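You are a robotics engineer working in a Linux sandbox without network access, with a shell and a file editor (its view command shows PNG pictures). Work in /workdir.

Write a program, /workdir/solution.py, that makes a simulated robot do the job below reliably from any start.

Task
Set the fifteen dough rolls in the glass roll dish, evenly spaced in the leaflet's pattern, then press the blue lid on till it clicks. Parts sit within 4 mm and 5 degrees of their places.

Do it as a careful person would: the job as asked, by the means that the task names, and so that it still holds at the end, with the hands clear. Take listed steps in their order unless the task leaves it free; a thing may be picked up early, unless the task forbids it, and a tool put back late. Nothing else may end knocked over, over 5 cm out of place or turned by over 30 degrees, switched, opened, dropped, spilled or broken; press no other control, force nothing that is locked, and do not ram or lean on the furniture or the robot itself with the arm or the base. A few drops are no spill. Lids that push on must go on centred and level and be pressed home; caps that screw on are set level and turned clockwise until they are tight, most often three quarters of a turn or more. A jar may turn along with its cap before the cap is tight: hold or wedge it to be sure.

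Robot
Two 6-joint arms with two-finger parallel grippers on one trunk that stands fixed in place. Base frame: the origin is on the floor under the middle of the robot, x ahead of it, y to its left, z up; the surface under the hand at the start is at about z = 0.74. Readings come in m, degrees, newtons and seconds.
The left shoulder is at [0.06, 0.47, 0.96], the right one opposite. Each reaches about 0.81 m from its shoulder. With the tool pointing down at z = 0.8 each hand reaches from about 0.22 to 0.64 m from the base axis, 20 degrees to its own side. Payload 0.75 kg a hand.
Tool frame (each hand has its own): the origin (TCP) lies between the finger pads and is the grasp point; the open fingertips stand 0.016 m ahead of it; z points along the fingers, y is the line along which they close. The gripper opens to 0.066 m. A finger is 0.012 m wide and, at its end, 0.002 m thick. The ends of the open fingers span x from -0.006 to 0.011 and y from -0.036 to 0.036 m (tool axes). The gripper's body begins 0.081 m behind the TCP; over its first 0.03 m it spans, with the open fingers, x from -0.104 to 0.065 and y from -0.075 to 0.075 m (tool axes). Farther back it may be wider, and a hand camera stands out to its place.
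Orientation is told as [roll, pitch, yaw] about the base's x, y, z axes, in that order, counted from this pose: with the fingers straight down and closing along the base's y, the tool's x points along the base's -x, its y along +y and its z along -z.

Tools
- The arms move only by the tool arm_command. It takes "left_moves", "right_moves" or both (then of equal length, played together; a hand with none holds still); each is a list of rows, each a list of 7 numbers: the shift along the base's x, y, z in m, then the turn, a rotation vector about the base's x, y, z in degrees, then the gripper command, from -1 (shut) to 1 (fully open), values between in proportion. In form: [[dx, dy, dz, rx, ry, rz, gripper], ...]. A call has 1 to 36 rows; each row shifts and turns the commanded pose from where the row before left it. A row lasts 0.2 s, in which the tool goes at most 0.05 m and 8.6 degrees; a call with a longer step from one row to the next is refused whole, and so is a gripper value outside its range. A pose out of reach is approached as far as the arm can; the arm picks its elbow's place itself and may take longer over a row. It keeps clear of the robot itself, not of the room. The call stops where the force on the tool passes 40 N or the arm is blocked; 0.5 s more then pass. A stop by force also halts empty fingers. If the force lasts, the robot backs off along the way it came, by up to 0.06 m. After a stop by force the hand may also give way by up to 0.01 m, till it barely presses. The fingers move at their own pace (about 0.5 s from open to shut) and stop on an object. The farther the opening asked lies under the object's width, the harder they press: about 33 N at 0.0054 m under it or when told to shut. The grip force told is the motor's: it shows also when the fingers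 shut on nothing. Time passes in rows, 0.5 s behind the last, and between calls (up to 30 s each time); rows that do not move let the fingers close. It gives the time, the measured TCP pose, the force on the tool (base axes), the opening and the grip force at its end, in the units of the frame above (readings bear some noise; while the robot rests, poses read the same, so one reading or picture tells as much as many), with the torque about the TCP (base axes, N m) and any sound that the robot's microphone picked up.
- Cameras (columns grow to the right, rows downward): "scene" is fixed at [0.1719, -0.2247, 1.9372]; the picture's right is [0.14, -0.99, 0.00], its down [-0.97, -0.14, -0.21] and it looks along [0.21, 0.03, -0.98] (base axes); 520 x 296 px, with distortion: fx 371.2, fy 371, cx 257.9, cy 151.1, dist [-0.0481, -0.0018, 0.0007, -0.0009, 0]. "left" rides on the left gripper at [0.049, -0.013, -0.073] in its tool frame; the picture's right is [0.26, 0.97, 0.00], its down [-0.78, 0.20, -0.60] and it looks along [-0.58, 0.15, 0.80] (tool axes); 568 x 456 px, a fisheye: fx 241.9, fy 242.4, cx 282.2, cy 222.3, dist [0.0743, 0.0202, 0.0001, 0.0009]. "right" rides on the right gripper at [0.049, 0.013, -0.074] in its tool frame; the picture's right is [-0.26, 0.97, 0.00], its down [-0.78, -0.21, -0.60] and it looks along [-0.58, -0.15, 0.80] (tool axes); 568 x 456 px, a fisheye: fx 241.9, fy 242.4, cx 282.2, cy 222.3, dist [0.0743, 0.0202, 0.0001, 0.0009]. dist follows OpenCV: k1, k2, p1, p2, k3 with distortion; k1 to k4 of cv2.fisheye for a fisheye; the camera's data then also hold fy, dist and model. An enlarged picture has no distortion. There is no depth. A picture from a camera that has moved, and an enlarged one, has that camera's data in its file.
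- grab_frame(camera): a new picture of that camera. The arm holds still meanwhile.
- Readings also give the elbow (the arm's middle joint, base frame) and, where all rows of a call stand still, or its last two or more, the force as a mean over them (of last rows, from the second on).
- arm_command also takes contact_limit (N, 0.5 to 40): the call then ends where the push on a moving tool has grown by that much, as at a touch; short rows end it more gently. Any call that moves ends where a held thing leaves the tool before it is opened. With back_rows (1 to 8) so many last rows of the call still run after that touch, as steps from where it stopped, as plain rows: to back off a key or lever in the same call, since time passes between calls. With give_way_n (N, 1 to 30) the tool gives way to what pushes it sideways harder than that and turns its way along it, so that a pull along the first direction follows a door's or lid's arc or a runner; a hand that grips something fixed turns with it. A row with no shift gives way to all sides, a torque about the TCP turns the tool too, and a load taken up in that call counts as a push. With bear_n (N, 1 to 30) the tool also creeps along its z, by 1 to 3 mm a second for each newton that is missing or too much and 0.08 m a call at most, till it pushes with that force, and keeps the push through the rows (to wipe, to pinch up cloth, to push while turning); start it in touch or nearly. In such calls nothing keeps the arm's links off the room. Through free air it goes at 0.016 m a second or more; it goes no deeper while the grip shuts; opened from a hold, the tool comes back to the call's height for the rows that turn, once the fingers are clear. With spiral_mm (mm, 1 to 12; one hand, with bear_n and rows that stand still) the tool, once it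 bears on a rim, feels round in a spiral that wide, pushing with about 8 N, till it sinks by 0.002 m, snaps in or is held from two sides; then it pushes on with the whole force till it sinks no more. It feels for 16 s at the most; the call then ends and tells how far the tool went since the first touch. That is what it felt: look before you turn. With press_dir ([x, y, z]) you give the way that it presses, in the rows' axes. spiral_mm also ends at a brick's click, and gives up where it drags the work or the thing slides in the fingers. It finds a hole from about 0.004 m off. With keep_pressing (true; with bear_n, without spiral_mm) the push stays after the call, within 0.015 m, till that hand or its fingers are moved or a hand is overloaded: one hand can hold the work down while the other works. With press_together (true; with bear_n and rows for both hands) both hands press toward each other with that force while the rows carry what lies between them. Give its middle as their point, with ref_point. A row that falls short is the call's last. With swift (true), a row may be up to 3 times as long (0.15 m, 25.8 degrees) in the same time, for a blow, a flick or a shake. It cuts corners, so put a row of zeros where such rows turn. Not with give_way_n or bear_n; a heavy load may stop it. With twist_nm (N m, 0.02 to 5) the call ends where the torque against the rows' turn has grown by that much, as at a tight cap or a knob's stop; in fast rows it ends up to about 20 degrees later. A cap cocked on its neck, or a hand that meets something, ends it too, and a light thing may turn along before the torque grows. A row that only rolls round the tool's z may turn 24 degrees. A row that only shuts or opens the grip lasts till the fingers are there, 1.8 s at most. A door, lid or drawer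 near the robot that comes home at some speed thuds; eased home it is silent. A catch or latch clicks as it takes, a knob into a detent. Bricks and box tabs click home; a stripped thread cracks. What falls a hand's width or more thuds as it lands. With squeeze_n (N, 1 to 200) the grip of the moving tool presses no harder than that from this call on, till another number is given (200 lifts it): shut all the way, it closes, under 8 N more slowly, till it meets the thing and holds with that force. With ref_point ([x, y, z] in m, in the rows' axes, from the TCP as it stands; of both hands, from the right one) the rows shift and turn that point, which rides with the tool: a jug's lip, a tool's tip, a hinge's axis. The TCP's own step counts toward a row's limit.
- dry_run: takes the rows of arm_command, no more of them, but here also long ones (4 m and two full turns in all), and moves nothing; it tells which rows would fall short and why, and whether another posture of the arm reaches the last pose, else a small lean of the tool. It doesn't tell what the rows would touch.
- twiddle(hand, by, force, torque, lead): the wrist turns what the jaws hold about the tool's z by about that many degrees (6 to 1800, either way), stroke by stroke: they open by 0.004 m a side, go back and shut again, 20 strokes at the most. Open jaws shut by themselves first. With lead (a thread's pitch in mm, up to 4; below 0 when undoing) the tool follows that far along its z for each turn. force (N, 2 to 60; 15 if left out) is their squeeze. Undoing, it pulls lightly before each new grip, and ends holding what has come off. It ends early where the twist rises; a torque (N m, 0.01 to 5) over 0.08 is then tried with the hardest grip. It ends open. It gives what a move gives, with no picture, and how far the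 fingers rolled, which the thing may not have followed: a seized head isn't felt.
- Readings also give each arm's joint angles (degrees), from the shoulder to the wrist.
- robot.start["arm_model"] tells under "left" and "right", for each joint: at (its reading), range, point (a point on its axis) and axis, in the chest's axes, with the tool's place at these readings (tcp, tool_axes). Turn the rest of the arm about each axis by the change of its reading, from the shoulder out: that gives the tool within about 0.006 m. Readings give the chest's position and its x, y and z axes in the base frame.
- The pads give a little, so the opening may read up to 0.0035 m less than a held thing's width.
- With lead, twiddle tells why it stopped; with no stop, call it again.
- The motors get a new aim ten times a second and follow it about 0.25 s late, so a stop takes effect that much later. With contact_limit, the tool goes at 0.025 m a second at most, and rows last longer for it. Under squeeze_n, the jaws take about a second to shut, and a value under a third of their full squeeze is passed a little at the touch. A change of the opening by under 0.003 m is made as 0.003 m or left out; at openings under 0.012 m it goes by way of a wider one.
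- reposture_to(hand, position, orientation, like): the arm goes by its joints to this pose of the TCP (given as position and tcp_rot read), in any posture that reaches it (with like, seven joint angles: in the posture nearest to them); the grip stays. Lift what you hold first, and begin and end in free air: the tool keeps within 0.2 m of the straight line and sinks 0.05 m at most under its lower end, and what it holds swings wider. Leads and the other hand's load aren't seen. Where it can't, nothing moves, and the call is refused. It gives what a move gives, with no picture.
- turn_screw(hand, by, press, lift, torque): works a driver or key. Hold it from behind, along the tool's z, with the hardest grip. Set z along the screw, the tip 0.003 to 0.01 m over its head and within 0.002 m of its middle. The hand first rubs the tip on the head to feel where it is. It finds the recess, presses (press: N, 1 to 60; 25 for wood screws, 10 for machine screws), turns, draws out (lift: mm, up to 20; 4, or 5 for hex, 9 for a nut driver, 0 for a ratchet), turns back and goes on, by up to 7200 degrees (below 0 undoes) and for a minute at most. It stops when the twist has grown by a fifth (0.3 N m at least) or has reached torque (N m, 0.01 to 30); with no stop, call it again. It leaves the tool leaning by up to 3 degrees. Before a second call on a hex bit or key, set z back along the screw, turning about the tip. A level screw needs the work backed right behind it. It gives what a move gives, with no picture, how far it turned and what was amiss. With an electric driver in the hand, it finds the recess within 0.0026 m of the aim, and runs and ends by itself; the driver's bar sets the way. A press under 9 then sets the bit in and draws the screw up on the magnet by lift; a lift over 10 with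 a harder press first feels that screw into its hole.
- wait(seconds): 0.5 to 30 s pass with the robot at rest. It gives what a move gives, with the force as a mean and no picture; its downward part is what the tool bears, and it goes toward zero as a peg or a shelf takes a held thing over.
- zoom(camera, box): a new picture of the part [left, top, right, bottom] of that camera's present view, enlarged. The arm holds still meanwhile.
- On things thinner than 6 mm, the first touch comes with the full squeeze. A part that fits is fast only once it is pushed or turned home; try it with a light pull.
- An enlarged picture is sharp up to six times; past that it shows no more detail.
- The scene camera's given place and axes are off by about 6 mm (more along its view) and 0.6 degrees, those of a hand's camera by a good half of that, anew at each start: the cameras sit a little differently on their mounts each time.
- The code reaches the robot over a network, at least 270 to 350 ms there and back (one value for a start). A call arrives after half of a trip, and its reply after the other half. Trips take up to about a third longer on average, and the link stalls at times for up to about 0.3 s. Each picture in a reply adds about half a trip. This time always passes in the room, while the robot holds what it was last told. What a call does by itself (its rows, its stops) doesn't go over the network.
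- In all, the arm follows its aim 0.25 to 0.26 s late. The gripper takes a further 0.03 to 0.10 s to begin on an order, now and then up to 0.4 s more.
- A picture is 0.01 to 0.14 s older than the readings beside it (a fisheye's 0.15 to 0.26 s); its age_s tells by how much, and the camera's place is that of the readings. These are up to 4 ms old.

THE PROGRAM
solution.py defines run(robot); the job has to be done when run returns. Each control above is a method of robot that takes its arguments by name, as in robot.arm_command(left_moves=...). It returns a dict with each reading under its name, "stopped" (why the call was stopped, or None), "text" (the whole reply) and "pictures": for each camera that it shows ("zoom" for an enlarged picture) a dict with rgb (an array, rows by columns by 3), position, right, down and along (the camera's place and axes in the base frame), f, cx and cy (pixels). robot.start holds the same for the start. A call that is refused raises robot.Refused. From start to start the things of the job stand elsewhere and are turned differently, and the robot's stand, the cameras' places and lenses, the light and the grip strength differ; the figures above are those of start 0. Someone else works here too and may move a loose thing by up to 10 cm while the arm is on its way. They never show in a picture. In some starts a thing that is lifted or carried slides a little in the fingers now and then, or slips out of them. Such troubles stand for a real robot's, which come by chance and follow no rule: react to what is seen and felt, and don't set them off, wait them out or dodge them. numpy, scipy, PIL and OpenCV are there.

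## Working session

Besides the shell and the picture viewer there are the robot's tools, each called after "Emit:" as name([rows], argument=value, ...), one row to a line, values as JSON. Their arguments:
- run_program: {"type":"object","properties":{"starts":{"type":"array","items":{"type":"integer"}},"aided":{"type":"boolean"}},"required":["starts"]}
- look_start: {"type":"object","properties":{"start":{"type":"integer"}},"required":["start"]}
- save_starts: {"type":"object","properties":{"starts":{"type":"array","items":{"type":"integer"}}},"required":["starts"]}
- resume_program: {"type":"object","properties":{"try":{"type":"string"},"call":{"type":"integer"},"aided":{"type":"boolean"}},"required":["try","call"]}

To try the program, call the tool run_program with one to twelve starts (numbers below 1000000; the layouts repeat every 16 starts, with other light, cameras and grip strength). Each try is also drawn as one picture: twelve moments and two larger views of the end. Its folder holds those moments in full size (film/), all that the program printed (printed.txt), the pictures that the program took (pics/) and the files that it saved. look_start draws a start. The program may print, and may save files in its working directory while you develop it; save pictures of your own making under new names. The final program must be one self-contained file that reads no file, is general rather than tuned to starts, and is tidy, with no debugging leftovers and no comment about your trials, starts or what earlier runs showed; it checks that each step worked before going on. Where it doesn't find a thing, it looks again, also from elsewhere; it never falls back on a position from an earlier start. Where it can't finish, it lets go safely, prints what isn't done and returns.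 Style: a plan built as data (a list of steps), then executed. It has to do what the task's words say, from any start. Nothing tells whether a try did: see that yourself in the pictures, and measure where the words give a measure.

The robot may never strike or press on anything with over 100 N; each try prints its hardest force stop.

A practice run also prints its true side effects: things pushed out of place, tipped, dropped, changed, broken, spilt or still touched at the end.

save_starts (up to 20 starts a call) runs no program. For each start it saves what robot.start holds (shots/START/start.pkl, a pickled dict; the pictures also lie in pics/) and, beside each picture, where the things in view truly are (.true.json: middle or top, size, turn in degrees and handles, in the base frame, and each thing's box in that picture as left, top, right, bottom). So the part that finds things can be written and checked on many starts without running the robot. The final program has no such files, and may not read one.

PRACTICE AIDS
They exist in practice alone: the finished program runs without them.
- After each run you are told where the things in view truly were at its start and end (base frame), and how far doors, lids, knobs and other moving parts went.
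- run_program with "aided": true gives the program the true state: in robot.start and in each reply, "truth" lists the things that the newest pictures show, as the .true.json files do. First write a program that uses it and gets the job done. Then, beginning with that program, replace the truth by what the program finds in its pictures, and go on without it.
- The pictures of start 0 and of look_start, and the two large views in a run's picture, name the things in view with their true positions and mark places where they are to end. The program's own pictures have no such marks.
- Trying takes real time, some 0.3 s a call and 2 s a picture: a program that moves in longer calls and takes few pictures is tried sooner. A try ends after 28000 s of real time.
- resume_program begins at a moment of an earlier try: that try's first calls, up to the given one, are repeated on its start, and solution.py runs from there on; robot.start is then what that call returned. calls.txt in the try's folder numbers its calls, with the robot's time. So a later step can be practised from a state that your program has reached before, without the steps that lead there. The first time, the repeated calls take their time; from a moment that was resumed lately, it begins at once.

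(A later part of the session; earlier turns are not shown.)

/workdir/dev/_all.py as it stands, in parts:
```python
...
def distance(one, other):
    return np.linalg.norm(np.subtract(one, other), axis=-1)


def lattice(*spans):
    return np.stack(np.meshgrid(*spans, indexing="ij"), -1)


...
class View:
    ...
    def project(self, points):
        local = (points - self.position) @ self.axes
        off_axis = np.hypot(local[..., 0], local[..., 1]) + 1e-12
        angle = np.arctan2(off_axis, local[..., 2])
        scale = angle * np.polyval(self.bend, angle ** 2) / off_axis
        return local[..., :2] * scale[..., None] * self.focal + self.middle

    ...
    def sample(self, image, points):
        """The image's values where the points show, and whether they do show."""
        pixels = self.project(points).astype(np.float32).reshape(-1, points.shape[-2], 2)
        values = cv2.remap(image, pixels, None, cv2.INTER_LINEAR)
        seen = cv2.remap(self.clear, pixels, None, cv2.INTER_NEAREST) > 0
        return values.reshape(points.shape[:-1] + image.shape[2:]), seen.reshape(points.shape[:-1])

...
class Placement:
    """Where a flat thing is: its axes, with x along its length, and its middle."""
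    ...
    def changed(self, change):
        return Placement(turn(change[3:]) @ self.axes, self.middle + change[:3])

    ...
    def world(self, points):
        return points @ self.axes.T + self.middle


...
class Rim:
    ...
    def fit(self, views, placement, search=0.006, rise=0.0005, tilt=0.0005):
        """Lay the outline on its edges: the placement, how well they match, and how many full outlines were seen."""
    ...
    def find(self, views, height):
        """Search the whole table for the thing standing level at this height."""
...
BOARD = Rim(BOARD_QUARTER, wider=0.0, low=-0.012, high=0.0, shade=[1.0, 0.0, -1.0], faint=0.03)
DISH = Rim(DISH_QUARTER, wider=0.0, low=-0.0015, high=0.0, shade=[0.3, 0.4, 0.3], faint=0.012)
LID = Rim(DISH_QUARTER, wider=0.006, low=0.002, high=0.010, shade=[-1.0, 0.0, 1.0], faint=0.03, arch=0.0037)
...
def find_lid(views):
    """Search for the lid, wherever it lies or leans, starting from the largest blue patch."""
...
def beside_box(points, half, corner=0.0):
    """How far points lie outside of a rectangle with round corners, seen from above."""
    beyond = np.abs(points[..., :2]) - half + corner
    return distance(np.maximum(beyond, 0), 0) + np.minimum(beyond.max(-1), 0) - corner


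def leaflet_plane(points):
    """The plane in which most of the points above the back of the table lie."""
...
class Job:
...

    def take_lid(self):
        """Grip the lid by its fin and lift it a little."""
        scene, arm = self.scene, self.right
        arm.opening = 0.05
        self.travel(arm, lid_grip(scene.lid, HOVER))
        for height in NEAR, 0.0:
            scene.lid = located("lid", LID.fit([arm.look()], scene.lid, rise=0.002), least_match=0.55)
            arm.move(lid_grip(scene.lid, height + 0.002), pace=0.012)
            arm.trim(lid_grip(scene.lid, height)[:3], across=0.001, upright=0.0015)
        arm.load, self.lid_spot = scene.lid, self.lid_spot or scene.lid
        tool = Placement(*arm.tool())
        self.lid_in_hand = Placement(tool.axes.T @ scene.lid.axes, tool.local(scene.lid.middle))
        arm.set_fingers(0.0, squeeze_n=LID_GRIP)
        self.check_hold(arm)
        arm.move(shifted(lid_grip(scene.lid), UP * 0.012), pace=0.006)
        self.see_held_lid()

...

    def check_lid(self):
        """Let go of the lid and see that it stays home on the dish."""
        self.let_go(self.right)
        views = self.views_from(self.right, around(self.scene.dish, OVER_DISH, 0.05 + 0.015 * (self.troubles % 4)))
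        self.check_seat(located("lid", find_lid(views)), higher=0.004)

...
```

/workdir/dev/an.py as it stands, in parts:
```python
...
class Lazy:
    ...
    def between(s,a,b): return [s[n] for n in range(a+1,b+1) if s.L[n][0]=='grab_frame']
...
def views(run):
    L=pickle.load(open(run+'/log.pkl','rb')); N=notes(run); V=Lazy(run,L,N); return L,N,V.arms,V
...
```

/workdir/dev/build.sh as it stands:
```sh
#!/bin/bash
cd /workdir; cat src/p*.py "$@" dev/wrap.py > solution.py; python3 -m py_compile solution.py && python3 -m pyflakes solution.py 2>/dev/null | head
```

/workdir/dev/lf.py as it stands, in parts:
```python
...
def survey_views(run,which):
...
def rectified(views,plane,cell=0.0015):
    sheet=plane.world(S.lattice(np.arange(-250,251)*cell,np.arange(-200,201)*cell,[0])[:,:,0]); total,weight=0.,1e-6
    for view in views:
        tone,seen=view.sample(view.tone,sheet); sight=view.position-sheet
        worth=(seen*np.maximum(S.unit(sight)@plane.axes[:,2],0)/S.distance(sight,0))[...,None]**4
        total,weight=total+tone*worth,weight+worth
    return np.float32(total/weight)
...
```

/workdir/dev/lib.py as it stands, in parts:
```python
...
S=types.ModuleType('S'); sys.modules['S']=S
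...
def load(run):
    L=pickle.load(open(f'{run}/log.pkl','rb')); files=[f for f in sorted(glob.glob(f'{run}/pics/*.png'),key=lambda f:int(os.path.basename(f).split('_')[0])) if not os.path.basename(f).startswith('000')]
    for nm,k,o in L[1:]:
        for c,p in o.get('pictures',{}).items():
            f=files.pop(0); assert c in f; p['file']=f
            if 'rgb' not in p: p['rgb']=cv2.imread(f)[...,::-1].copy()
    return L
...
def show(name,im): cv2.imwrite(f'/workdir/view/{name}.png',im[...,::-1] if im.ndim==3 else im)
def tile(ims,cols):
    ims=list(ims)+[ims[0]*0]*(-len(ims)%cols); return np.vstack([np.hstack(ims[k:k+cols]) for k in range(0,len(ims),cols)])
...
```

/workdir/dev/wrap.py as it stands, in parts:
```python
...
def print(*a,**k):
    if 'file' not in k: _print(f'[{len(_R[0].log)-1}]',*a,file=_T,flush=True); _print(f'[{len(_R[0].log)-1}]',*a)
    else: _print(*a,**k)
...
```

Emit:
save_starts(starts=[400,401,402,403,404,405,406,407,408,409,410,411,412,413,414,415,416,417,418,419])

```text
shots/400: start.pkl, pics/000_scene.true.json, pics/000_right.true.json, pics/000_left.true.json
shots/401: start.pkl, pics/000_scene.true.json, pics/000_right.true.json, pics/000_left.true.json
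shots/402: start.pkl, pics/000_scene.true.json, pics/000_right.true.json, pics/000_left.true.json
shots/403: start.pkl, pics/000_scene.true.json, pics/000_right.true.json, pics/000_left.true.json
shots/404: start.pkl, pics/000_scene.true.json, pics/000_right.true.json, pics/000_left.true.json
shots/405: start.pkl, pics/000_scene.true.json, pics/000_right.true.json, pics/000_left.true.json
shots/406: start.pkl, pics/000_scene.true.json, pics/000_right.true.json, pics/000_left.true.json
shots/407: start.pkl, pics/000_scene.true.json, pics/000_right.true.json, pics/000_left.true.json
shots/408: start.pkl, pics/000_scene.true.json, pics/000_right.true.json, pics/000_left.true.json
shots/409: start.pkl, pics/000_scene.true.json, pics/000_right.true.json, pics/000_left.true.json
shots/410: start.pkl, pics/000_scene.true.json, pics/000_right.true.json, pics/000_left.true.json
shots/411: start.pkl, pics/000_scene.true.json, pics/000_right.true.json, pics/000_left.true.json
shots/412: start.pkl, pics/000_scene.true.json, pics/000_right.true.json, pics/000_left.true.json
shots/413: start.pkl, pics/000_scene.true.json, pics/000_right.true.json, pics/000_left.true.json
shots/414: start.pkl, pics/000_scene.true.json, pics/000_right.true.json, pics/000_left.true.json
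shots/415: start.pkl, pics/000_scene.true.json, pics/000_right.true.json, pics/000_left.true.json
shots/416: start.pkl, pics/000_scene.true.json, pics/000_right.true.json, pics/000_left.true.json
shots/417: start.pkl, pics/000_scene.true.json, pics/000_right.true.json, pics/000_left.true.json
shots/418: start.pkl, pics/000_scene.true.json, pics/000_right.true.json, pics/000_left.true.json
shots/419: start.pkl, pics/000_scene.true.json, pics/000_right.true.json, pics/000_left.true.json
```

Emit:
save_starts(starts=[420,421,422,423,424,425,426,427,428,429,430,431,432,433,434,435,436,437,438,439])

```text
shots/420: start.pkl, pics/000_scene.true.json, pics/000_right.true.json, pics/000_left.true.json
shots/421: start.pkl, pics/000_scene.true.json, pics/000_right.true.json, pics/000_left.true.json
shots/422: start.pkl, pics/000_scene.true.json, pics/000_right.true.json, pics/000_left.true.json
shots/423: start.pkl, pics/000_scene.true.json, pics/000_right.true.json, pics/000_left.true.json
shots/424: start.pkl, pics/000_scene.true.json, pics/000_right.true.json, pics/000_left.true.json
shots/425: start.pkl, pics/000_scene.true.json, pics/000_right.true.json, pics/000_left.true.json
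shots/426: start.pkl, pics/000_scene.true.json, pics/000_right.true.json, pics/000_left.true.json
shots/427: start.pkl, pics/000_scene.true.json, pics/000_right.true.json, pics/000_left.true.json
shots/428: start.pkl, pics/000_scene.true.json, pics/000_right.true.json, pics/000_left.true.json
shots/429: start.pkl, pics/000_scene.true.json, pics/000_right.true.json, pics/000_left.true.json
shots/430: start.pkl, pics/000_scene.true.json, pics/000_right.true.json, pics/000_left.true.json
shots/431: start.pkl, pics/000_scene.true.json, pics/000_right.true.json, pics/000_left.true.json
shots/432: start.pkl, pics/000_scene.true.json, pics/000_right.true.json, pics/000_left.true.json
shots/433: start.pkl, pics/000_scene.true.json, pics/000_right.true.json, pics/000_left.true.json
shots/434: start.pkl, pics/000_scene.true.json, pics/000_right.true.json, pics/000_left.true.json
shots/435: start.pkl, pics/000_scene.true.json, pics/000_right.true.json, pics/000_left.true.json
shots/436: start.pkl, pics/000_scene.true.json, pics/000_right.true.json, pics/000_left.true.json
shots/437: start.pkl, pics/000_scene.true.json, pics/000_right.true.json, pics/000_left.true.json
shots/438: start.pkl, pics/000_scene.true.json, pics/000_right.true.json, pics/000_left.true.json
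shots/439: start.pkl, pics/000_scene.true.json, pics/000_right.true.json, pics/000_left.true.json
```

Emit:
save_starts(starts=[440,441,442,443,444,445,446,447,448,449,450,451,452,453,454,455,456,457,458,459])

```text
shots/440: start.pkl, pics/000_scene.true.json, pics/000_right.true.json, pics/000_left.true.json
shots/441: start.pkl, pics/000_scene.true.json, pics/000_right.true.json, pics/000_left.true.json
shots/442: start.pkl, pics/000_scene.true.json, pics/000_right.true.json, pics/000_left.true.json
shots/443: start.pkl, pics/000_scene.true.json, pics/000_right.true.json, pics/000_left.true.json
shots/444: start.pkl, pics/000_scene.true.json, pics/000_right.true.json, pics/000_left.true.json
shots/445: start.pkl, pics/000_scene.true.json, pics/000_right.true.json, pics/000_left.true.json
shots/446: start.pkl, pics/000_scene.true.json, pics/000_right.true.json, pics/000_left.true.json
shots/447: start.pkl, pics/000_scene.true.json, pics/000_right.true.json, pics/000_left.true.json
shots/448: start.pkl, pics/000_scene.true.json, pics/000_right.true.json, pics/000_left.true.json
shots/449: start.pkl, pics/000_scene.true.json, pics/000_right.true.json, pics/000_left.true.json
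shots/450: start.pkl, pics/000_scene.true.json, pics/000_right.true.json, pics/000_left.true.json
shots/451: start.pkl, pics/000_scene.true.json, pics/000_right.true.json, pics/000_left.true.json
shots/452: start.pkl, pics/000_scene.true.json, pics/000_right.true.json, pics/000_left.true.json
shots/453: start.pkl, pics/000_scene.true.json, pics/000_right.true.json, pics/000_left.true.json
shots/454: start.pkl, pics/000_scene.true.json, pics/000_right.true.json, pics/000_left.true.json
shots/455: start.pkl, pics/000_scene.true.json, pics/000_right.true.json, pics/000_left.true.json
shots/456: start.pkl, pics/000_scene.true.json, pics/000_right.true.json, pics/000_left.true.json
shots/457: start.pkl, pics/000_scene.true.json, pics/000_right.true.json, pics/000_left.true.json
shots/458: start.pkl, pics/000_scene.true.json, pics/000_right.true.json, pics/000_left.true.json
shots/459: start.pkl, pics/000_scene.true.json, pics/000_right.true.json, pics/000_left.true.json
```

```bash
cd /workdir && cat > dev/light.py <<'EOF'
import sys,json; sys.path.insert(0,'dev')
from lib import *
def cond(d,h):
    im=cv2.imread(f'{d}/pics/000_{h}.png')[...,::-1].astype(np.float32); p=json.load(open(f'{d}/pics/000_{h}.json'))
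    v=object.__new__(S.View); v.focal=np.array([p['f'],p['fy']]); v.middle=np.array([p['cx'],p['cy']]); v.bend=np.r_[p['dist'][3::-1],1.]; v.axes=np.array([p[k] for k in('right','down','along')]).T; v.position=np.array(p['position']); v.clear=np.ones(im.shape[:2],np.uint8); v.clear[260:]=0
    G=S.lattice(np.arange(.22,.6,.004),np.arange(-.55,.35,.004),[.74])[:,:,0]; t=np.log(cv2.GaussianBlur(im,(0,0),1.5)+20); c,s=v.sample(t,G); s&=S.distance(G,v.position)<.55
    hp=np.abs(im[...,1]-cv2.blur(im[...,1],(3,3))); px=v.project(G[s]).round().astype(int); c=c[s]; k=np.argsort(np.ptp(c,axis=1))[:len(c)//2]; m=np.median(c[k],0)
    noise=np.percentile(hp[px[k,1],px[k,0]],70)/np.exp(m[1])*100
    g=im[...,1]; e=lambda s:np.hypot(*np.gradient(cv2.GaussianBlur(g,(0,0),s) if s else g)); e2=e(2.); top=e2>np.percentile(e2,99); sharp=np.median(e(0)[top]/e2[top])
    return [np.exp(m[1])-20,m[0]-m[1],m[1]-m[2],noise,sharp,(im.min(-1)>250).mean()*100]
names='bright r-g g-b noise sharp clipped'.split()
A={int(d.split('/')[1]):cond(d,'left')+cond(d,'right') for d in glob.glob('shots/*') if int(d.split('/')[1])>=300}
B={}
for d in sorted(glob.glob('runs/0*')):
    if int(d[5:8])>=16 and int(d[5:8]) not in(20,21): B[int(d.split('start')[1])]=cond(d,'left')+cond(d,'right')
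ka,a=np.array(list(A)),np.array(list(A.values())); b=np.array(list(B.values())); print(len(a),len(b),'112:',np.round(B[112],2))
for j in range(12):
    o=np.argsort(a[:,j]); print(('L ','R ')[j//6]+f'{names[j%6]:8} tried {b[:,j].min():.2f}..{b[:,j].max():.2f} | low',[(int(ka[i]),round(float(a[i,j]),2)) for i in o[:3]],'high',[(int(ka[i]),round(float(a[i,j]),2)) for i in o[::-1][:3]])
z=(a-np.median(a,0))/a.std(0); w=np.tile([1,1,1,1,1,1.],2); o=np.argsort(-((z*w)**2).sum(1)); print('overall',ka[o[:14]].tolist())
pickle.dump(A,open('dev/light.pkl','wb'))
EOF
timeout 500 python3 dev/light.py
```

```text
160 48 112: [111.83   0.02   0.04   1.26   1.97   9.41 124.42  -0.01   0.02   1.38   1.93   7.36]
L bright   tried 62.55..121.96 | low [(365, 52.63), (354, 61.91), (446, 64.97)] high [(352, 132.46), (397, 128.65), (346, 121.9)]
L r-g      tried -0.03..0.10 | low [(306, -0.05), (365, -0.05), (363, -0.04)] high [(330, 0.11), (390, 0.1), (381, 0.1)]
L g-b      tried -0.03..0.08 | low [(304, -0.08), (311, -0.05), (357, -0.04)] high [(408, 0.11), (352, 0.08), (416, 0.08)]
L noise    tried 0.65..2.49 | low [(310, 0.59), (345, 0.6), (368, 0.62)] high [(425, 2.46), (302, 2.27), (304, 2.11)]
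L sharp    tried 1.69..2.23 | low [(349, 1.68), (431, 1.68), (440, 1.7)] high [(429, 2.71), (427, 2.47), (355, 2.4)]
L clipped  tried 0.00..9.41 | low [(417, 0.0), (396, 0.0), (358, 0.0)] high [(345, 13.34), (441, 13.16), (429, 12.62)]
R bright   tried 71.94..154.87 | low [(318, 72.14), (434, 72.27), (382, 76.92)] high [(340, 139.68), (367, 128.81), (400, 128.12)]
R r-g      tried -0.01..0.10 | low [(354, -0.04), (380, -0.04), (306, -0.02)] high [(433, 0.11), (368, 0.1), (342, 0.1)]
R g-b      tried -0.03..0.11 | low [(401, -0.03), (311, -0.03), (354, -0.03)] high [(324, 0.12), (368, 0.09), (335, 0.08)]
R noise    tried 0.58..1.75 | low [(332, 0.48), (340, 0.49), (304, 0.5)] high [(435, 2.12), (374, 2.05), (343, 2.01)]
R sharp    tried 1.76..2.79 | low [(397, 1.68), (423, 1.74), (334, 1.74)] high [(373, 2.79), (458, 2.64), (341, 2.61)]
R clipped  tried 0.00..15.74 | low [(443, 0.0), (417, 0.0), (399, 0.0)] high [(319, 13.3), (371, 11.88), (441, 11.54)]
overall [441, 429, 352, 319, 340, 397, 304, 306, 345, 355, 367, 348, 427, 365]
```

```bash
cd /workdir && bash dev/build.sh; wc -l solution.py
```

```text
1526 solution.py
```

Emit:
run_program(starts=[112,441,429,352,365,354,304,340,397,435,324,319], aided=true)

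```text
start 112: the program ran to its end; ended at 1584 s after 692 calls; force stops 0; side effects: none; picture: runs/032_start112/film.png
truly, at the start (base frame, m): glass roll dish middle [0.353, -0.263, 0.767], turned -91.0 degrees; rye dough roll middle [0.462, 0.161, 0.77], turned 60.0 degrees; white dough roll middle [0.258, -0.015, 0.77], turned 129.0 degrees; poppy seed dough roll middle [0.535, 0.167, 0.77], turned 90.0 degrees; white dough roll middle [0.509, 0.249, 0.758], turned -139.0 degrees; rye dough roll middle [0.25, 0.096, 0.77], turned 77.0 degrees; white dough roll middle [0.541, -0.176, 0.758], turned 112.0 degrees; poppy seed dough roll middle [0.436, 0.07, 0.77], turned 97.0 degrees; rye dough roll middle [0.269, 0.236, 0.758], turned -99.0 degrees; poppy seed dough roll middle [0.622, 0.094, 0.758], turned -128.0 degrees; white dough roll middle [0.453, -0.014, 0.77], turned 158.0 degrees; rye dough roll middle [0.333, 0.004, 0.77], turned 0.0 degrees; white dough roll middle [0.427, 0.233, 0.758], turned -89.0 degrees; poppy seed dough roll middle [0.338, 0.255, 0.758], turned -2.0 degrees; white dough roll middle [0.529, 0.065, 0.77], turned -157.0 degrees; rye dough roll middle [0.566, -0.043, 0.758], turned -24.0 degrees
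truly, at the end (base frame, m): roll dish lid middle [0.353, -0.263, 0.811], turned 89.0 degrees
[93] Trouble in step 'set roll 3': a white roll is not where it was.
[692] Done: the fifteen rolls are in the pattern and the lid has clicked.
calls 693 cpu 75s

start 441: the program ran to its end; ended at 2217 s after 937 calls; force stops 0; side effects: none; picture: runs/032_start441/film.png
truly, at the start (base frame, m): glass roll dish middle [0.375, -0.15, 0.767], turned -90.0 degrees; rye dough roll middle [0.455, 0.261, 0.77], turned -90.0 degrees; white dough roll middle [0.298, 0.351, 0.758], turned -96.0 degrees; poppy seed dough roll middle [0.468, 0.333, 0.758], turned -180.0 degrees; white dough roll middle [0.582, 0.224, 0.764], turned -99.0 degrees; rye dough roll middle [0.245, 0.264, 0.77], turned 110.0 degrees; white dough roll middle [0.534, -0.001, 0.758], turned -176.0 degrees; poppy seed dough roll middle [0.49, 0.164, 0.77], turned 176.0 degrees; rye dough roll middle [0.37, 0.36, 0.758], turned -7.0 degrees; poppy seed dough roll middle [0.588, 0.329, 0.758], turned -99.0 degrees; white dough roll middle [0.241, 0.193, 0.77], turned 0.0 degrees; rye dough roll middle [0.607, 0.083, 0.76], turned 95.0 degrees; white dough roll middle [0.387, 0.147, 0.77], turned 109.0 degrees; poppy seed dough roll middle [0.312, 0.262, 0.77], turned 150.0 degrees; white dough roll middle [0.284, 0.092, 0.77], turned 137.0 degrees; rye dough roll middle [0.55, -0.099, 0.758], turned -51.0 degrees
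truly, at the end (base frame, m): roll dish lid middle [0.375, -0.15, 0.811], turned 90.0 degrees; floured roll board middle [0.385, 0.19, 0.746], turned -90.0 degrees
[184] Trouble in step 'set roll 5': a white roll is not where it was.
[937] Done: the fifteen rolls are in the pattern and the lid has clicked.
calls 938 cpu 119s

start 429: the program ran to its end; ended at 1521 s after 659 calls; force stops 0; side effects: none; picture: runs/032_start429/film.png
truly, at the start (base frame, m): glass roll dish middle [0.325, -0.2, 0.767], turned -90.0 degrees; rye dough roll middle [0.563, 0.263, 0.758], turned 173.0 degrees; white dough roll middle [0.366, 0.284, 0.758], turned -97.0 degrees; poppy seed dough roll middle [0.465, 0.135, 0.77], turned 10.0 degrees; white dough roll middle [0.446, 0.07, 0.77], turned 4.0 degrees; rye dough roll middle [0.217, 0.115, 0.77], turned 12.0 degrees; white dough roll middle [0.469, 0.232, 0.77], turned 74.0 degrees; poppy seed dough roll middle [0.566, 0.05, 0.758], turned 85.0 degrees; rye dough roll middle [0.235, 0.044, 0.77], turned -104.0 degrees; poppy seed dough roll middle [0.535, -0.103, 0.758], turned 5.0 degrees; white dough roll middle [0.22, 0.286, 0.758], turned 0.0 degrees; rye dough roll middle [0.491, -0.022, 0.758], turned 76.0 degrees; white dough roll middle [0.562, 0.117, 0.758], turned 121.0 degrees; poppy seed dough roll middle [0.576, 0.198, 0.758], turned 79.0 degrees; white dough roll middle [0.379, 0.07, 0.77], turned -147.0 degrees; rye dough roll middle [0.296, 0.296, 0.758], turned 156.0 degrees
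truly, at the end (base frame, m): roll dish lid middle [0.325, -0.2, 0.811], turned -90.0 degrees; floured roll board middle [0.322, 0.137, 0.746], turned -90.0 degrees
[217] Trouble in step 'set roll 7': a poppy roll is not where it was.
[659] Done: the fifteen rolls are in the pattern and the lid has clicked.
calls 660 cpu 71s

start 352: the program ran to its end; ended at 1339 s after 632 calls; force stops 0; side effects: none; picture: runs/032_start352/film.png
truly, at the start (base frame, m): glass roll dish middle [0.353, -0.263, 0.767], turned -91.0 degrees; rye dough roll middle [0.462, 0.161, 0.77], turned 60.0 degrees; white dough roll middle [0.258, -0.015, 0.77], turned 129.0 degrees; poppy seed dough roll middle [0.535, 0.167, 0.77], turned 90.0 degrees; white dough roll middle [0.509, 0.249, 0.758], turned -139.0 degrees; rye dough roll middle [0.25, 0.096, 0.77], turned 77.0 degrees; white dough roll middle [0.541, -0.176, 0.758], turned 112.0 degrees; poppy seed dough roll middle [0.436, 0.069, 0.77], turned 97.0 degrees; rye dough roll middle [0.269, 0.236, 0.758], turned -99.0 degrees; poppy seed dough roll middle [0.622, 0.094, 0.758], turned -128.0 degrees; white dough roll middle [0.453, -0.014, 0.77], turned 158.0 degrees; rye dough roll middle [0.333, 0.004, 0.77], turned 0.0 degrees; white dough roll middle [0.427, 0.233, 0.758], turned -89.0 degrees; poppy seed dough roll middle [0.338, 0.255, 0.758], turned -2.0 degrees; white dough roll middle [0.529, 0.065, 0.77], turned -157.0 degrees; rye dough roll middle [0.566, -0.043, 0.758], turned -24.0 degrees
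truly, at the end (base frame, m): roll dish lid middle [0.353, -0.263, 0.811], turned 89.0 degrees
[632] Done: the fifteen rolls are in the pattern and the lid has clicked.
calls 633 cpu 53s

start 365: the program ran to its end; ended at 1395 s after 639 calls; force stops 0; side effects: none; picture: runs/032_start365/film.png
truly, at the start (base frame, m): glass roll dish middle [0.325, -0.2, 0.767], turned -90.0 degrees; rye dough roll middle [0.563, 0.263, 0.758], turned 173.0 degrees; white dough roll middle [0.366, 0.284, 0.758], turned -97.0 degrees; poppy seed dough roll middle [0.465, 0.135, 0.77], turned 10.0 degrees; white dough roll middle [0.446, 0.07, 0.77], turned 4.0 degrees; rye dough roll middle [0.217, 0.115, 0.77], turned 12.0 degrees; white dough roll middle [0.469, 0.232, 0.77], turned 74.0 degrees; poppy seed dough roll middle [0.566, 0.05, 0.758], turned 85.0 degrees; rye dough roll middle [0.235, 0.044, 0.77], turned -104.0 degrees; poppy seed dough roll middle [0.535, -0.103, 0.758], turned 5.0 degrees; white dough roll middle [0.22, 0.286, 0.758], turned 0.0 degrees; rye dough roll middle [0.491, -0.022, 0.758], turned 76.0 degrees; white dough roll middle [0.562, 0.117, 0.758], turned 121.0 degrees; poppy seed dough roll middle [0.576, 0.198, 0.758], turned 79.0 degrees; white dough roll middle [0.379, 0.07, 0.77], turned -147.0 degrees; rye dough roll middle [0.296, 0.296, 0.758], turned 156.0 degrees
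truly, at the end (base frame, m): roll dish lid middle [0.325, -0.2, 0.811], turned -90.0 degrees; floured roll board middle [0.322, 0.138, 0.746], turned -90.0 degrees
[639] Done: the fifteen rolls are in the pattern and the lid has clicked.
calls 640 cpu 59s

start 354: the program ran to its end; ended at 1063 s after 527 calls; force stops 0; side effects: none; picture: runs/032_start354/film.png
truly, at the start (base frame, m): glass roll dish middle [0.366, -0.363, 0.767], turned -92.0 degrees; rye dough roll middle [0.616, 0.071, 0.758], turned 149.0 degrees; white dough roll middle [0.245, -0.082, 0.77], turned -40.0 degrees; poppy seed dough roll middle [0.616, -0.086, 0.758], turned 139.0 degrees; white dough roll middle [0.388, -0.012, 0.77], turned 81.0 degrees; rye dough roll middle [0.245, 0.064, 0.77], turned 110.0 degrees; white dough roll middle [0.583, -0.336, 0.758], turned -2.0 degrees; poppy seed dough roll middle [0.546, -0.161, 0.758], turned -80.0 degrees; rye dough roll middle [0.568, -0.236, 0.758], turned -41.0 degrees; poppy seed dough roll middle [0.541, -0.083, 0.77], turned -109.0 degrees; white dough roll middle [0.241, -0.007, 0.77], turned 0.0 degrees; rye dough roll middle [0.312, -0.084, 0.77], turned 50.0 degrees; white dough roll middle [0.463, 0.163, 0.758], turned 161.0 degrees; poppy seed dough roll middle [0.309, 0.155, 0.758], turned -47.0 degrees; white dough roll middle [0.425, -0.094, 0.77], turned -169.0 degrees; rye dough roll middle [0.494, -0.011, 0.77], turned 176.0 degrees
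truly, at the end (base frame, m): roll dish lid middle [0.366, -0.363, 0.811], turned 88.0 degrees
[527] Done: the fifteen rolls are in the pattern and the lid has clicked.
calls 528 cpu 35s

start 304: the program ran to its end; ended at 1511 s after 687 calls; force stops 0; side effects: none; picture: runs/032_start304/film.png
truly, at the start (base frame, m): glass roll dish middle [0.353, -0.263, 0.767], turned -91.0 degrees; rye dough roll middle [0.462, 0.161, 0.77], turned 60.0 degrees; white dough roll middle [0.258, -0.015, 0.77], turned 129.0 degrees; poppy seed dough roll middle [0.535, 0.167, 0.77], turned 90.0 degrees; white dough roll middle [0.509, 0.249, 0.758], turned -139.0 degrees; rye dough roll middle [0.25, 0.096, 0.77], turned 77.0 degrees; white dough roll middle [0.541, -0.176, 0.758], turned 112.0 degrees; poppy seed dough roll middle [0.436, 0.069, 0.77], turned 97.0 degrees; rye dough roll middle [0.269, 0.236, 0.758], turned -99.0 degrees; poppy seed dough roll middle [0.622, 0.094, 0.758], turned -128.0 degrees; white dough roll middle [0.453, -0.014, 0.77], turned 158.0 degrees; rye dough roll middle [0.333, 0.004, 0.77], turned 0.0 degrees; white dough roll middle [0.427, 0.233, 0.758], turned -89.0 degrees; poppy seed dough roll middle [0.338, 0.255, 0.758], turned -2.0 degrees; white dough roll middle [0.529, 0.065, 0.77], turned -157.0 degrees; rye dough roll middle [0.566, -0.043, 0.758], turned -24.0 degrees
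truly, at the end (base frame, m): roll dish lid middle [0.352, -0.264, 0.811], turned 89.0 degrees
[687] Done: the fifteen rolls are in the pattern and the lid has clicked.
calls 688 cpu 64s

start 340: the program ran to its end; ended at 1516 s after 692 calls; force stops 0; side effects: none; picture: runs/032_start340/film.png
truly, at the start (base frame, m): glass roll dish middle [0.375, -0.35, 0.767], turned -90.0 degrees; rye dough roll middle [0.47, 0.143, 0.758], turned 126.0 degrees; white dough roll middle [0.245, -0.082, 0.77], turned -40.0 degrees; poppy seed dough roll middle [0.619, -0.072, 0.758], turned 17.0 degrees; white dough roll middle [0.43, 0.038, 0.77], turned 19.0 degrees; rye dough roll middle [0.301, 0.068, 0.77], turned -25.0 degrees; white dough roll middle [0.521, -0.111, 0.77], turned 106.0 degrees; poppy seed dough roll middle [0.542, 0.056, 0.77], turned -16.0 degrees; rye dough roll middle [0.43, -0.111, 0.77], turned -171.0 degrees; poppy seed dough roll middle [0.549, 0.162, 0.758], turned -140.0 degrees; white dough roll middle [0.241, -0.007, 0.77], turned 0.0 degrees; rye dough roll middle [0.386, -0.039, 0.77], turned -155.0 degrees; white dough roll middle [0.368, 0.141, 0.758], turned -158.0 degrees; poppy seed dough roll middle [0.253, 0.145, 0.758], turned -76.0 degrees; white dough roll middle [0.538, -0.225, 0.758], turned -140.0 degrees; rye dough roll middle [0.457, -0.042, 0.77], turned -87.0 degrees
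truly, at the end (base frame, m): roll dish lid middle [0.375, -0.351, 0.811], turned 90.0 degrees
[534] Trouble in step 'check the pattern': a poppy roll is not where it was.
[692] Done: the fifteen rolls are in the pattern and the lid has clicked.
calls 693 cpu 60s

start 397: the program ran to its end; ended at 1582 s after 731 calls; force stops 0; side effects: none; picture: runs/032_start397/film.png
truly, at the start (base frame, m): glass roll dish middle [0.325, -0.2, 0.767], turned -90.0 degrees; rye dough roll middle [0.563, 0.263, 0.758], turned 173.0 degrees; white dough roll middle [0.366, 0.284, 0.758], turned -97.0 degrees; poppy seed dough roll middle [0.465, 0.135, 0.77], turned 10.0 degrees; white dough roll middle [0.446, 0.07, 0.77], turned 4.0 degrees; rye dough roll middle [0.217, 0.115, 0.77], turned 12.0 degrees; white dough roll middle [0.469, 0.232, 0.77], turned 74.0 degrees; poppy seed dough roll middle [0.566, 0.05, 0.758], turned 85.0 degrees; rye dough roll middle [0.235, 0.044, 0.77], turned -104.0 degrees; poppy seed dough roll middle [0.535, -0.103, 0.758], turned 5.0 degrees; white dough roll middle [0.22, 0.286, 0.758], turned 0.0 degrees; rye dough roll middle [0.491, -0.022, 0.758], turned 76.0 degrees; white dough roll middle [0.562, 0.117, 0.758], turned 121.0 degrees; poppy seed dough roll middle [0.576, 0.198, 0.758], turned 79.0 degrees; white dough roll middle [0.379, 0.07, 0.77], turned -147.0 degrees; rye dough roll middle [0.296, 0.296, 0.758], turned 156.0 degrees
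truly, at the end (base frame, m): roll dish lid middle [0.325, -0.2, 0.811], turned -90.0 degrees; floured roll board middle [0.323, 0.137, 0.746], turned -90.0 degrees
[511] Trouble in step 'set roll 14': a move of the left arm ended early: stopped in row 7 (left hand): the held thing left the tool; the commanded pose is now the measured one.
[731] Done: the fifteen rolls are in the pattern and the lid has clicked.
calls 732 cpu 76s

start 435: the program ran to its end; ended at 1420 s after 644 calls; force stops 0; side effects: none; picture: runs/032_start435/film.png
truly, at the start (base frame, m): glass roll dish middle [0.357, -0.246, 0.767], turned -89.0 degrees; rye dough roll middle [0.382, 0.247, 0.758], turned 61.0 degrees; white dough roll middle [0.296, 0.005, 0.77], turned -153.0 degrees; poppy seed dough roll middle [0.475, 0.154, 0.77], turned -32.0 degrees; white dough roll middle [0.386, 0.167, 0.77], turned 60.0 degrees; rye dough roll middle [0.279, 0.161, 0.77], turned -170.0 degrees; white dough roll middle [0.498, 0.244, 0.758], turned -98.0 degrees; poppy seed dough roll middle [0.619, 0.064, 0.758], turned -40.0 degrees; rye dough roll middle [0.384, 0.091, 0.77], turned -100.0 degrees; poppy seed dough roll middle [0.575, -0.222, 0.758], turned -97.0 degrees; white dough roll middle [0.241, 0.093, 0.77], turned 0.0 degrees; rye dough roll middle [0.544, -0.116, 0.758], turned -148.0 degrees; white dough roll middle [0.374, -0.003, 0.77], turned -104.0 degrees; poppy seed dough roll middle [0.3, 0.253, 0.758], turned -48.0 degrees; white dough roll middle [0.46, 0.038, 0.77], turned 80.0 degrees; rye dough roll middle [0.543, 0.007, 0.77], turned -41.0 degrees
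truly, at the end (base frame, m): roll dish lid middle [0.357, -0.246, 0.811], turned 91.0 degrees
[80] Trouble in step 'set roll 2': a white roll is not where it was.
[644] Done: the fifteen rolls are in the pattern and the lid has clicked.
calls 645 cpu 64s

start 324: the program ran to its end; ended at 1545 s after 701 calls; force stops 0; side effects: none; picture: runs/032_start324/film.png
truly, at the start (base frame, m): glass roll dish middle [0.375, -0.35, 0.767], turned -90.0 degrees; rye dough roll middle [0.47, 0.143, 0.758], turned 126.0 degrees; white dough roll middle [0.245, -0.082, 0.77], turned -40.0 degrees; poppy seed dough roll middle [0.619, -0.072, 0.758], turned 17.0 degrees; white dough roll middle [0.43, 0.038, 0.77], turned 19.0 degrees; rye dough roll middle [0.301, 0.068, 0.77], turned -25.0 degrees; white dough roll middle [0.521, -0.111, 0.77], turned 106.0 degrees; poppy seed dough roll middle [0.542, 0.056, 0.77], turned -16.0 degrees; rye dough roll middle [0.43, -0.111, 0.77], turned -171.0 degrees; poppy seed dough roll middle [0.549, 0.162, 0.758], turned -140.0 degrees; white dough roll middle [0.241, -0.007, 0.77], turned 0.0 degrees; rye dough roll middle [0.386, -0.039, 0.77], turned -155.0 degrees; white dough roll middle [0.368, 0.141, 0.758], turned -158.0 degrees; poppy seed dough roll middle [0.253, 0.145, 0.758], turned -76.0 degrees; white dough roll middle [0.538, -0.225, 0.758], turned -140.0 degrees; rye dough roll middle [0.457, -0.042, 0.77], turned -87.0 degrees
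truly, at the end (base frame, m): roll dish lid middle [0.375, -0.35, 0.811], turned 90.0 degrees
[77] Trouble in step 'set roll 2': a white roll is not where it was.
[701] Done: the fifteen rolls are in the pattern and the lid has clicked.
calls 702 cpu 64s

start 319: the program ran to its end; ended at 1597 s after 717 calls; force stops 0; side effects: none; picture: runs/032_start319/film.png
truly, at the start (base frame, m): glass roll dish middle [0.373, -0.203, 0.767], turned -92.0 degrees; rye dough roll middle [0.415, 0.3, 0.758], turned -121.0 degrees; white dough roll middle [0.245, 0.068, 0.77], turned -40.0 degrees; poppy seed dough roll middle [0.558, -0.146, 0.758], turned -106.0 degrees; white dough roll middle [0.386, 0.217, 0.77], turned 60.0 degrees; rye dough roll middle [0.245, 0.214, 0.77], turned 110.0 degrees; white dough roll middle [0.608, 0.093, 0.758], turned 139.0 degrees; poppy seed dough roll middle [0.316, 0.137, 0.77], turned -150.0 degrees; rye dough roll middle [0.561, 0.161, 0.77], turned 95.0 degrees; poppy seed dough roll middle [0.585, -0.036, 0.758], turned -89.0 degrees; white dough roll middle [0.283, 0.297, 0.758], turned -50.0 degrees; rye dough roll middle [0.312, 0.066, 0.77], turned 50.0 degrees; white dough roll middle [0.587, 0.264, 0.758], turned 38.0 degrees; poppy seed dough roll middle [0.312, 0.212, 0.77], turned 150.0 degrees; white dough roll middle [0.49, 0.159, 0.77], turned -67.0 degrees; rye dough roll middle [0.475, 0.086, 0.77], turned -171.0 degrees
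truly, at the end (base frame, m): roll dish lid middle [0.373, -0.203, 0.811], turned 89.0 degrees; floured roll board middle [0.385, 0.14, 0.746], turned -90.0 degrees
[378] Trouble in step 'set roll 10': a move of the right arm ended early: stopped in row 6 (right hand): the held thing left the tool; the commanded pose is now the measured one.
[717] Done: the fifteen rolls are in the pattern and the lid has clicked.
calls 718 cpu 74s
```

```bash
cd /workdir && cat src/p*.py > solution.py && python3 -m py_compile solution.py && awk 'length>120' solution.py | wc -l && ls runs | sed 's/_start.*//' | uniq -c | tail -14 | tr '\n' ';'; echo; timeout 280 python3 dev/score.py runs/032_* ; timeout 200 python3 dev/sv.py runs/032_*
```

```text
0
      3 011;     12 012;     12 013;      1 014;      1 015;     12 016;      8 017;      5 018;     12 019;      6 020;      8 021;     12 022;      6 023;     12 032;
032_start112 n 15 ok 15 err max 1.5 rms 0.9 mean [-0.1 -0.2] | calls 693 surveys 3 takes 26 redo 2 dishlooks 1 pass 0 | seat ['1.5 0.4 2.6 t0.6', '-0.3 1.0 -0.6 t0.4']
032_start304 n 15 ok 15 err max 2.2 rms 1.3 mean [ 0.3 -0.4] | calls 688 surveys 2 takes 26 redo 3 dishlooks 1 pass 0 | seat ['1.5 -0.2 2.2 t0.8', '-1.2 1.6 -0.7 t0.2']
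032_start319 n 15 ok 15 err max 2.4 rms 1.5 mean [ 0.2 -0.2] | calls 718 surveys 2 takes 27 redo 2 dishlooks 1 pass 0 | seat ['2.4 -0.9 2.6 t0.8', '-0.2 0.9 -1.1 t0.2']
032_start324 n 15 ok 15 err max 2.2 rms 1.2 mean [ 0.4 -0.4] | calls 702 surveys 3 takes 24 redo 4 dishlooks 1 pass 0 | seat ['1.9 0.2 2.7 t0.6', '0.1 0.3 -1.0 t0.2']
032_start340 n 15 ok 15 err max 2.2 rms 1.6 mean [ 0.8 -0.3] | calls 693 surveys 3 takes 23 redo 3 dishlooks 1 pass 0 | seat ['3.4 -0.8 2.5 t0.3', '-1.4 -0.1 -0.8 t0.6']
032_start352 n 15 ok 15 err max 2.2 rms 1.4 mean [ 0.6 -0.8] | calls 633 surveys 1 takes 24 redo 2 dishlooks 2 pass 0 | seat ['2.3 0.0 2.7 t0.7', '-0.3 0.6 -0.8 t0.4']
032_start354 n 15 ok 15 err max 3.0 rms 1.5 mean [ 0.5 -0.1] | calls 528 surveys 1 takes 18 redo 0 dishlooks 1 pass 0 | seat ['1.0 1.0 2.5 t0.7', '-0.7 1.0 -0.7 t0.4']
032_start365 n 15 ok 15 err max 1.4 rms 1.0 mean [-0.3  0.4] | calls 640 surveys 1 takes 24 redo 0 dishlooks 1 pass 0 | seat ['1.6 1.8 2.8 t0.8', '-0.3 0.5 -0.3 t0.7']
032_start397 n 15 ok 15 err max 1.4 rms 1.1 mean [-0.2  0.5] | calls 732 surveys 2 takes 28 redo 3 dishlooks 1 pass 0 | seat ['3.4 0.9 2.5 t0.8', '-0.5 0.4 -0.1 t1.0']
032_start429 n 15 ok 15 err max 1.4 rms 1.0 mean [-0.3 -0.5] | calls 660 surveys 2 takes 25 redo 0 dishlooks 1 pass 0 | seat ['1.9 0.2 2.8 t0.6', '-0.5 1.3 -0.1 t0.4']
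032_start435 n 15 ok 15 err max 2.0 rms 1.1 mean [ 0.2 -0.5] | calls 645 surveys 2 takes 24 redo 1 dishlooks 0 pass 0 | seat ['1.3 0.8 2.7 t0.4', '-0.0 1.0 -1.1 t0.2']
032_start441 n 15 ok 15 err max 1.4 rms 1.0 mean [-0.5 -0.3] | calls 938 surveys 5 takes 31 redo 2 dishlooks 1 pass 1 | seat ['1.8 0.1 2.2 t0.7', '1.3 1.1 -0.8 t0.8']
runs/032_start112 clean surveys 3
runs/032_start304 clean surveys 2
runs/032_start319 clean surveys 2
runs/032_start324 clean surveys 3
runs/032_start340 clean surveys 3
032_start352 0 16 15 MISSED dough [ 0.753 -0.176  0.869] tilt 0
runs/032_start352 clean surveys 0
runs/032_start354 clean surveys 1
032_start365 0 16 15 MISSED dough [ 0.677 -0.239  0.869] tilt 0
runs/032_start365 clean surveys 0
runs/032_start397 clean surveys 2
runs/032_start429 clean surveys 2
runs/032_start435 clean surveys 2
032_start441 0 15 15 white->white [0.582 0.224 0.76 ] tilt 26 up False err -2.4 -0.7 2.0; rye->rye [0.607 0.083 0.762] tilt 117 up False err -4.0 -0.8 -0.2
032_start441 184 15 15 rye->rye [0.607 0.083 0.762] tilt 117 up False err -3.2 -1.0 -0.6
runs/032_start441 clean surveys 3
```

```bash
cd /workdir && cat > dev/margins.py <<'EOF'
import sys; sys.path.insert(0,'dev')
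from lf import *
runs=(sorted(glob.glob('runs/032_*'))+sorted(glob.glob('runs/016_*'))+sorted(glob.glob('runs/023_*')))[int(sys.argv[1])::2]; out=[]
for run in runs:
    V,pts,n=survey_views(run,0)
    b,d,l=S.BOARD.find(V,S.BOARD_TOP),S.DISH.find(V,S.DISH_RIM),S.find_lid(V)
    lev=(np.abs(pts[:,2]-S.BOARD_TOP)<.02).sum(); lp=np.all((pts>[0.5,-0.8,0.8])&(pts<[1.0,0.5,1.05]),axis=1).sum()
    P=rectified(V,S.leaflet_plane(pts)); cell=.0015; spots=S.lattice(np.arange(-105,106)*cell,np.arange(-75,76)*cell,[0])[:,:,0]
    T=np.float32(np.maximum(np.exp(-(S.beside_box(spots,[.145,.099],.03)/.0025)**2),S.distance(spots,(S.GRID*S.PITCH_ON_LEAFLET)[:,None,None]).min(0)<.021))
    m=cv2.matchTemplate(np.tanh((cv2.GaussianBlur(P[...,2],(0,0),6)-P[...,2])/.05),T,cv2.TM_CCOEFF_NORMED).max()
    # the lid fits of the later steps
    L,N,arms,W=views(run); tl=[]; cl=[]
    for x in N:
        if x['name']=='take_lid' and 'trouble' not in x:
            s=[y for y in N if 'scene' in y and y['n1']<=x['n0']][-1]['scene']['lid']; lid=S.Placement(**s)
            if lid.middle[2]<S.TABLE+.008 and x is [y for y in N if y['name']=='take_lid'][0]:
                for v in W.between(x['n0'],x['n1'])[:2]: lid,mt,_=S.LID.fit([v],lid,rise=.002); tl.append(mt)
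        if x['name']=='check_lid' and 'trouble' not in x: cl.append(S.find_lid(W.between(x['n0'],x['n1']))[1])
    print(run[5:],'board %.2f dish %.2f lid %.2f leaflet %.2f | level pts %d leaflet pts %d | take_lid %.2f check_lid %.2f'%(b[1],d[1],l[1],m,lev,lp,min(tl,default=9),min(cl,default=9)),flush=True)
EOF
(OMP_NUM_THREADS=1 timeout 560 python3 dev/margins.py 0 > /tmp/m0.txt 2>&1 &  OMP_NUM_THREADS=1 timeout 560 python3 dev/margins.py 1 > /tmp/m1.txt 2>&1; wait); sort /tmp/m0.txt /tmp/m1.txt
```

```text
016_start100 board 0.61 dish 0.55 lid 0.78 leaflet 0.86 | level pts 1240 leaflet pts 140 | take_lid 0.70 check_lid 0.73
016_start101 board 0.62 dish 0.55 lid 0.74 leaflet 0.78 | level pts 659 leaflet pts 167 | take_lid 0.74 check_lid 0.76
016_start102 board 0.62 dish 0.70 lid 0.82 leaflet 0.83 | level pts 993 leaflet pts 234 | take_lid 0.77 check_lid 0.77
016_start103 board 0.65 dish 0.60 lid 0.78 leaflet 0.78 | level pts 1030 leaflet pts 299 | take_lid 0.77 check_lid 0.79
016_start104 board 0.68 dish 0.72 lid 0.82 leaflet 0.84 | level pts 1378 leaflet pts 127 | take_lid 0.75 check_lid 0.75
016_start105 board 0.64 dish 0.60 lid 0.80 leaflet 0.85 | level pts 1032 leaflet pts 198 | take_lid 0.75 check_lid 0.79
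016_start107 board 0.58 dish 0.68 lid 0.80 leaflet 0.82 | level pts 714 leaflet pts 358 | take_lid 0.76 check_lid 0.75
016_start109 board 0.54 dish 0.69 lid 0.75 leaflet 0.86 | level pts 1399 leaflet pts 263 | take_lid 0.78 check_lid 0.76
016_start110 board 0.62 dish 0.69 lid 0.74 leaflet 0.84 | level pts 995 leaflet pts 298 | take_lid 0.73 check_lid 0.74
016_start111 board 0.61 dish 0.65 lid 0.80 leaflet 0.81 | level pts 1151 leaflet pts 277 | take_lid 0.76 check_lid 0.77
016_start97 board 0.64 dish 0.72 lid 0.76 leaflet 0.84 | level pts 972 leaflet pts 347 | take_lid 0.75 check_lid 0.74
016_start98 board 0.68 dish 0.70 lid 0.80 leaflet 0.83 | level pts 1186 leaflet pts 183 | take_lid 0.74 check_lid 0.76
023_start112 board 0.56 dish 0.69 lid 0.67 leaflet 0.75 | level pts 1202 leaflet pts 124 | take_lid 9.00 check_lid 9.00
023_start115 board 0.64 dish 0.64 lid 0.81 leaflet 0.84 | level pts 1080 leaflet pts 373 | take_lid 0.77 check_lid 0.79
023_start118 board 0.60 dish 0.70 lid 0.82 leaflet 0.84 | level pts 941 leaflet pts 195 | take_lid 0.79 check_lid 0.76
023_start121 board 0.62 dish 0.63 lid 0.77 leaflet 0.83 | level pts 864 leaflet pts 264 | take_lid 0.58 check_lid 0.78
023_start124 board 0.62 dish 0.65 lid 0.78 leaflet 0.84 | level pts 988 leaflet pts 297 | take_lid 0.69 check_lid 0.77
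023_start127 board 0.63 dish 0.63 lid 0.79 leaflet 0.83 | level pts 943 leaflet pts 362 | take_lid 0.76 check_lid 0.75
032_start112 board 0.56 dish 0.68 lid 0.67 leaflet 0.75 | level pts 1179 leaflet pts 127 | take_lid 0.60 check_lid 0.73
032_start304 board 0.58 dish 0.68 lid 0.74 leaflet 0.85 | level pts 1373 leaflet pts 281 | take_lid 0.73 check_lid 0.74
032_start319 board 0.64 dish 0.64 lid 0.79 leaflet 0.82 | level pts 940 leaflet pts 258 | take_lid 0.74 check_lid 0.75
032_start324 board 0.55 dish 0.55 lid 0.78 leaflet 0.84 | level pts 1032 leaflet pts 168 | take_lid 0.75 check_lid 0.80
032_start340 board 0.59 dish 0.62 lid 0.78 leaflet 0.84 | level pts 1218 leaflet pts 105 | take_lid 0.71 check_lid 0.75
032_start352 board 0.56 dish 0.66 lid 0.77 leaflet 0.83 | level pts 1096 leaflet pts 279 | take_lid 0.73 check_lid 0.75
032_start354 board 0.69 dish 0.71 lid 0.81 leaflet 0.83 | level pts 1490 leaflet pts 184 | take_lid 0.74 check_lid 0.77
032_start365 board 0.55 dish 0.65 lid 0.75 leaflet 0.86 | level pts 1645 leaflet pts 244 | take_lid 0.79 check_lid 0.75
032_start397 board 0.50 dish 0.60 lid 0.73 leaflet 0.80 | level pts 1196 leaflet pts 206 | take_lid 0.77 check_lid 0.72
032_start429 board 0.54 dish 0.67 lid 0.74 leaflet 0.85 | level pts 1743 leaflet pts 288 | take_lid 0.76 check_lid 0.74
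032_start435 board 0.64 dish 0.68 lid 0.80 leaflet 0.85 | level pts 932 leaflet pts 262 | take_lid 0.76 check_lid 0.78
032_start441 board 0.62 dish 0.59 lid 0.77 leaflet 0.80 | level pts 1456 leaflet pts 111 | take_lid 0.69 check_lid 0.77
```

```bash
cd /workdir && cat > dev/tl.py <<'EOF'
import sys; sys.path.insert(0,'dev')
from lf import *
ims=[]; rng=np.random.default_rng(0)
for run in ['runs/032_start112','runs/023_start121','runs/032_start354']:
    L,N,arms,W=views(run); x=[y for y in N if y['name']=='take_lid'][0]; lid=S.Placement(**[y for y in N if 'scene' in y and y['n1']<=x['n0']][-1]['scene']['lid'])
    for v in W.between(x['n0'],x['n1'])[:2]:
        lid,mt,o=S.LID.fit([v],lid,rise=.002); im=v.rgb.copy()
        for p in v.project(lid.world(S.LID.points+S.LID.high[:,None]*S.UP)): cv2.circle(im,tuple(np.round(p).astype(int).tolist()),1,(255,0,0),-1)
        cv2.putText(im,f'{run[5:]} {mt:.2f}',(10,440),0,.7,(255,255,0),2); ims.append(im); wrong=[]
        for k in range(60):
            d=rng.uniform(.012,.1); a=rng.uniform(0,6.3) if k%2 else lid.yaw+np.pi/2*rng.integers(4); g=lid.changed(np.r_[d*np.cos(a),d*np.sin(a),0,0,0,0]); f,m,_=S.LID.fit([v],g,rise=.002)
            if S.distance(f.middle,lid.middle)>.005: wrong.append(m)
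        print(run,'true %.2f outlines %.2f | wrong fits: max %.2f, 90%% %.2f'%(mt,o,max(wrong),np.percentile(wrong,90)))
show('a',tile([ims[i] for i in(0,2,4,1,3,5)],3))
EOF
timeout 500 python3 dev/tl.py
```

```text
runs/032_start112 true 0.64 outlines 0.42 | wrong fits: max 0.54, 90% 0.37
runs/032_start112 true 0.60 outlines 0.37 | wrong fits: max 0.39, 90% 0.37
runs/023_start121 true 0.71 outlines 0.43 | wrong fits: max 0.49, 90% 0.42
runs/023_start121 true 0.58 outlines 0.38 | wrong fits: max 0.45, 90% 0.37
runs/032_start354 true 0.78 outlines 0.41 | wrong fits: max 0.57, 90% 0.56
runs/032_start354 true 0.74 outlines 0.36 | wrong fits: max 0.64, 90% 0.51
```

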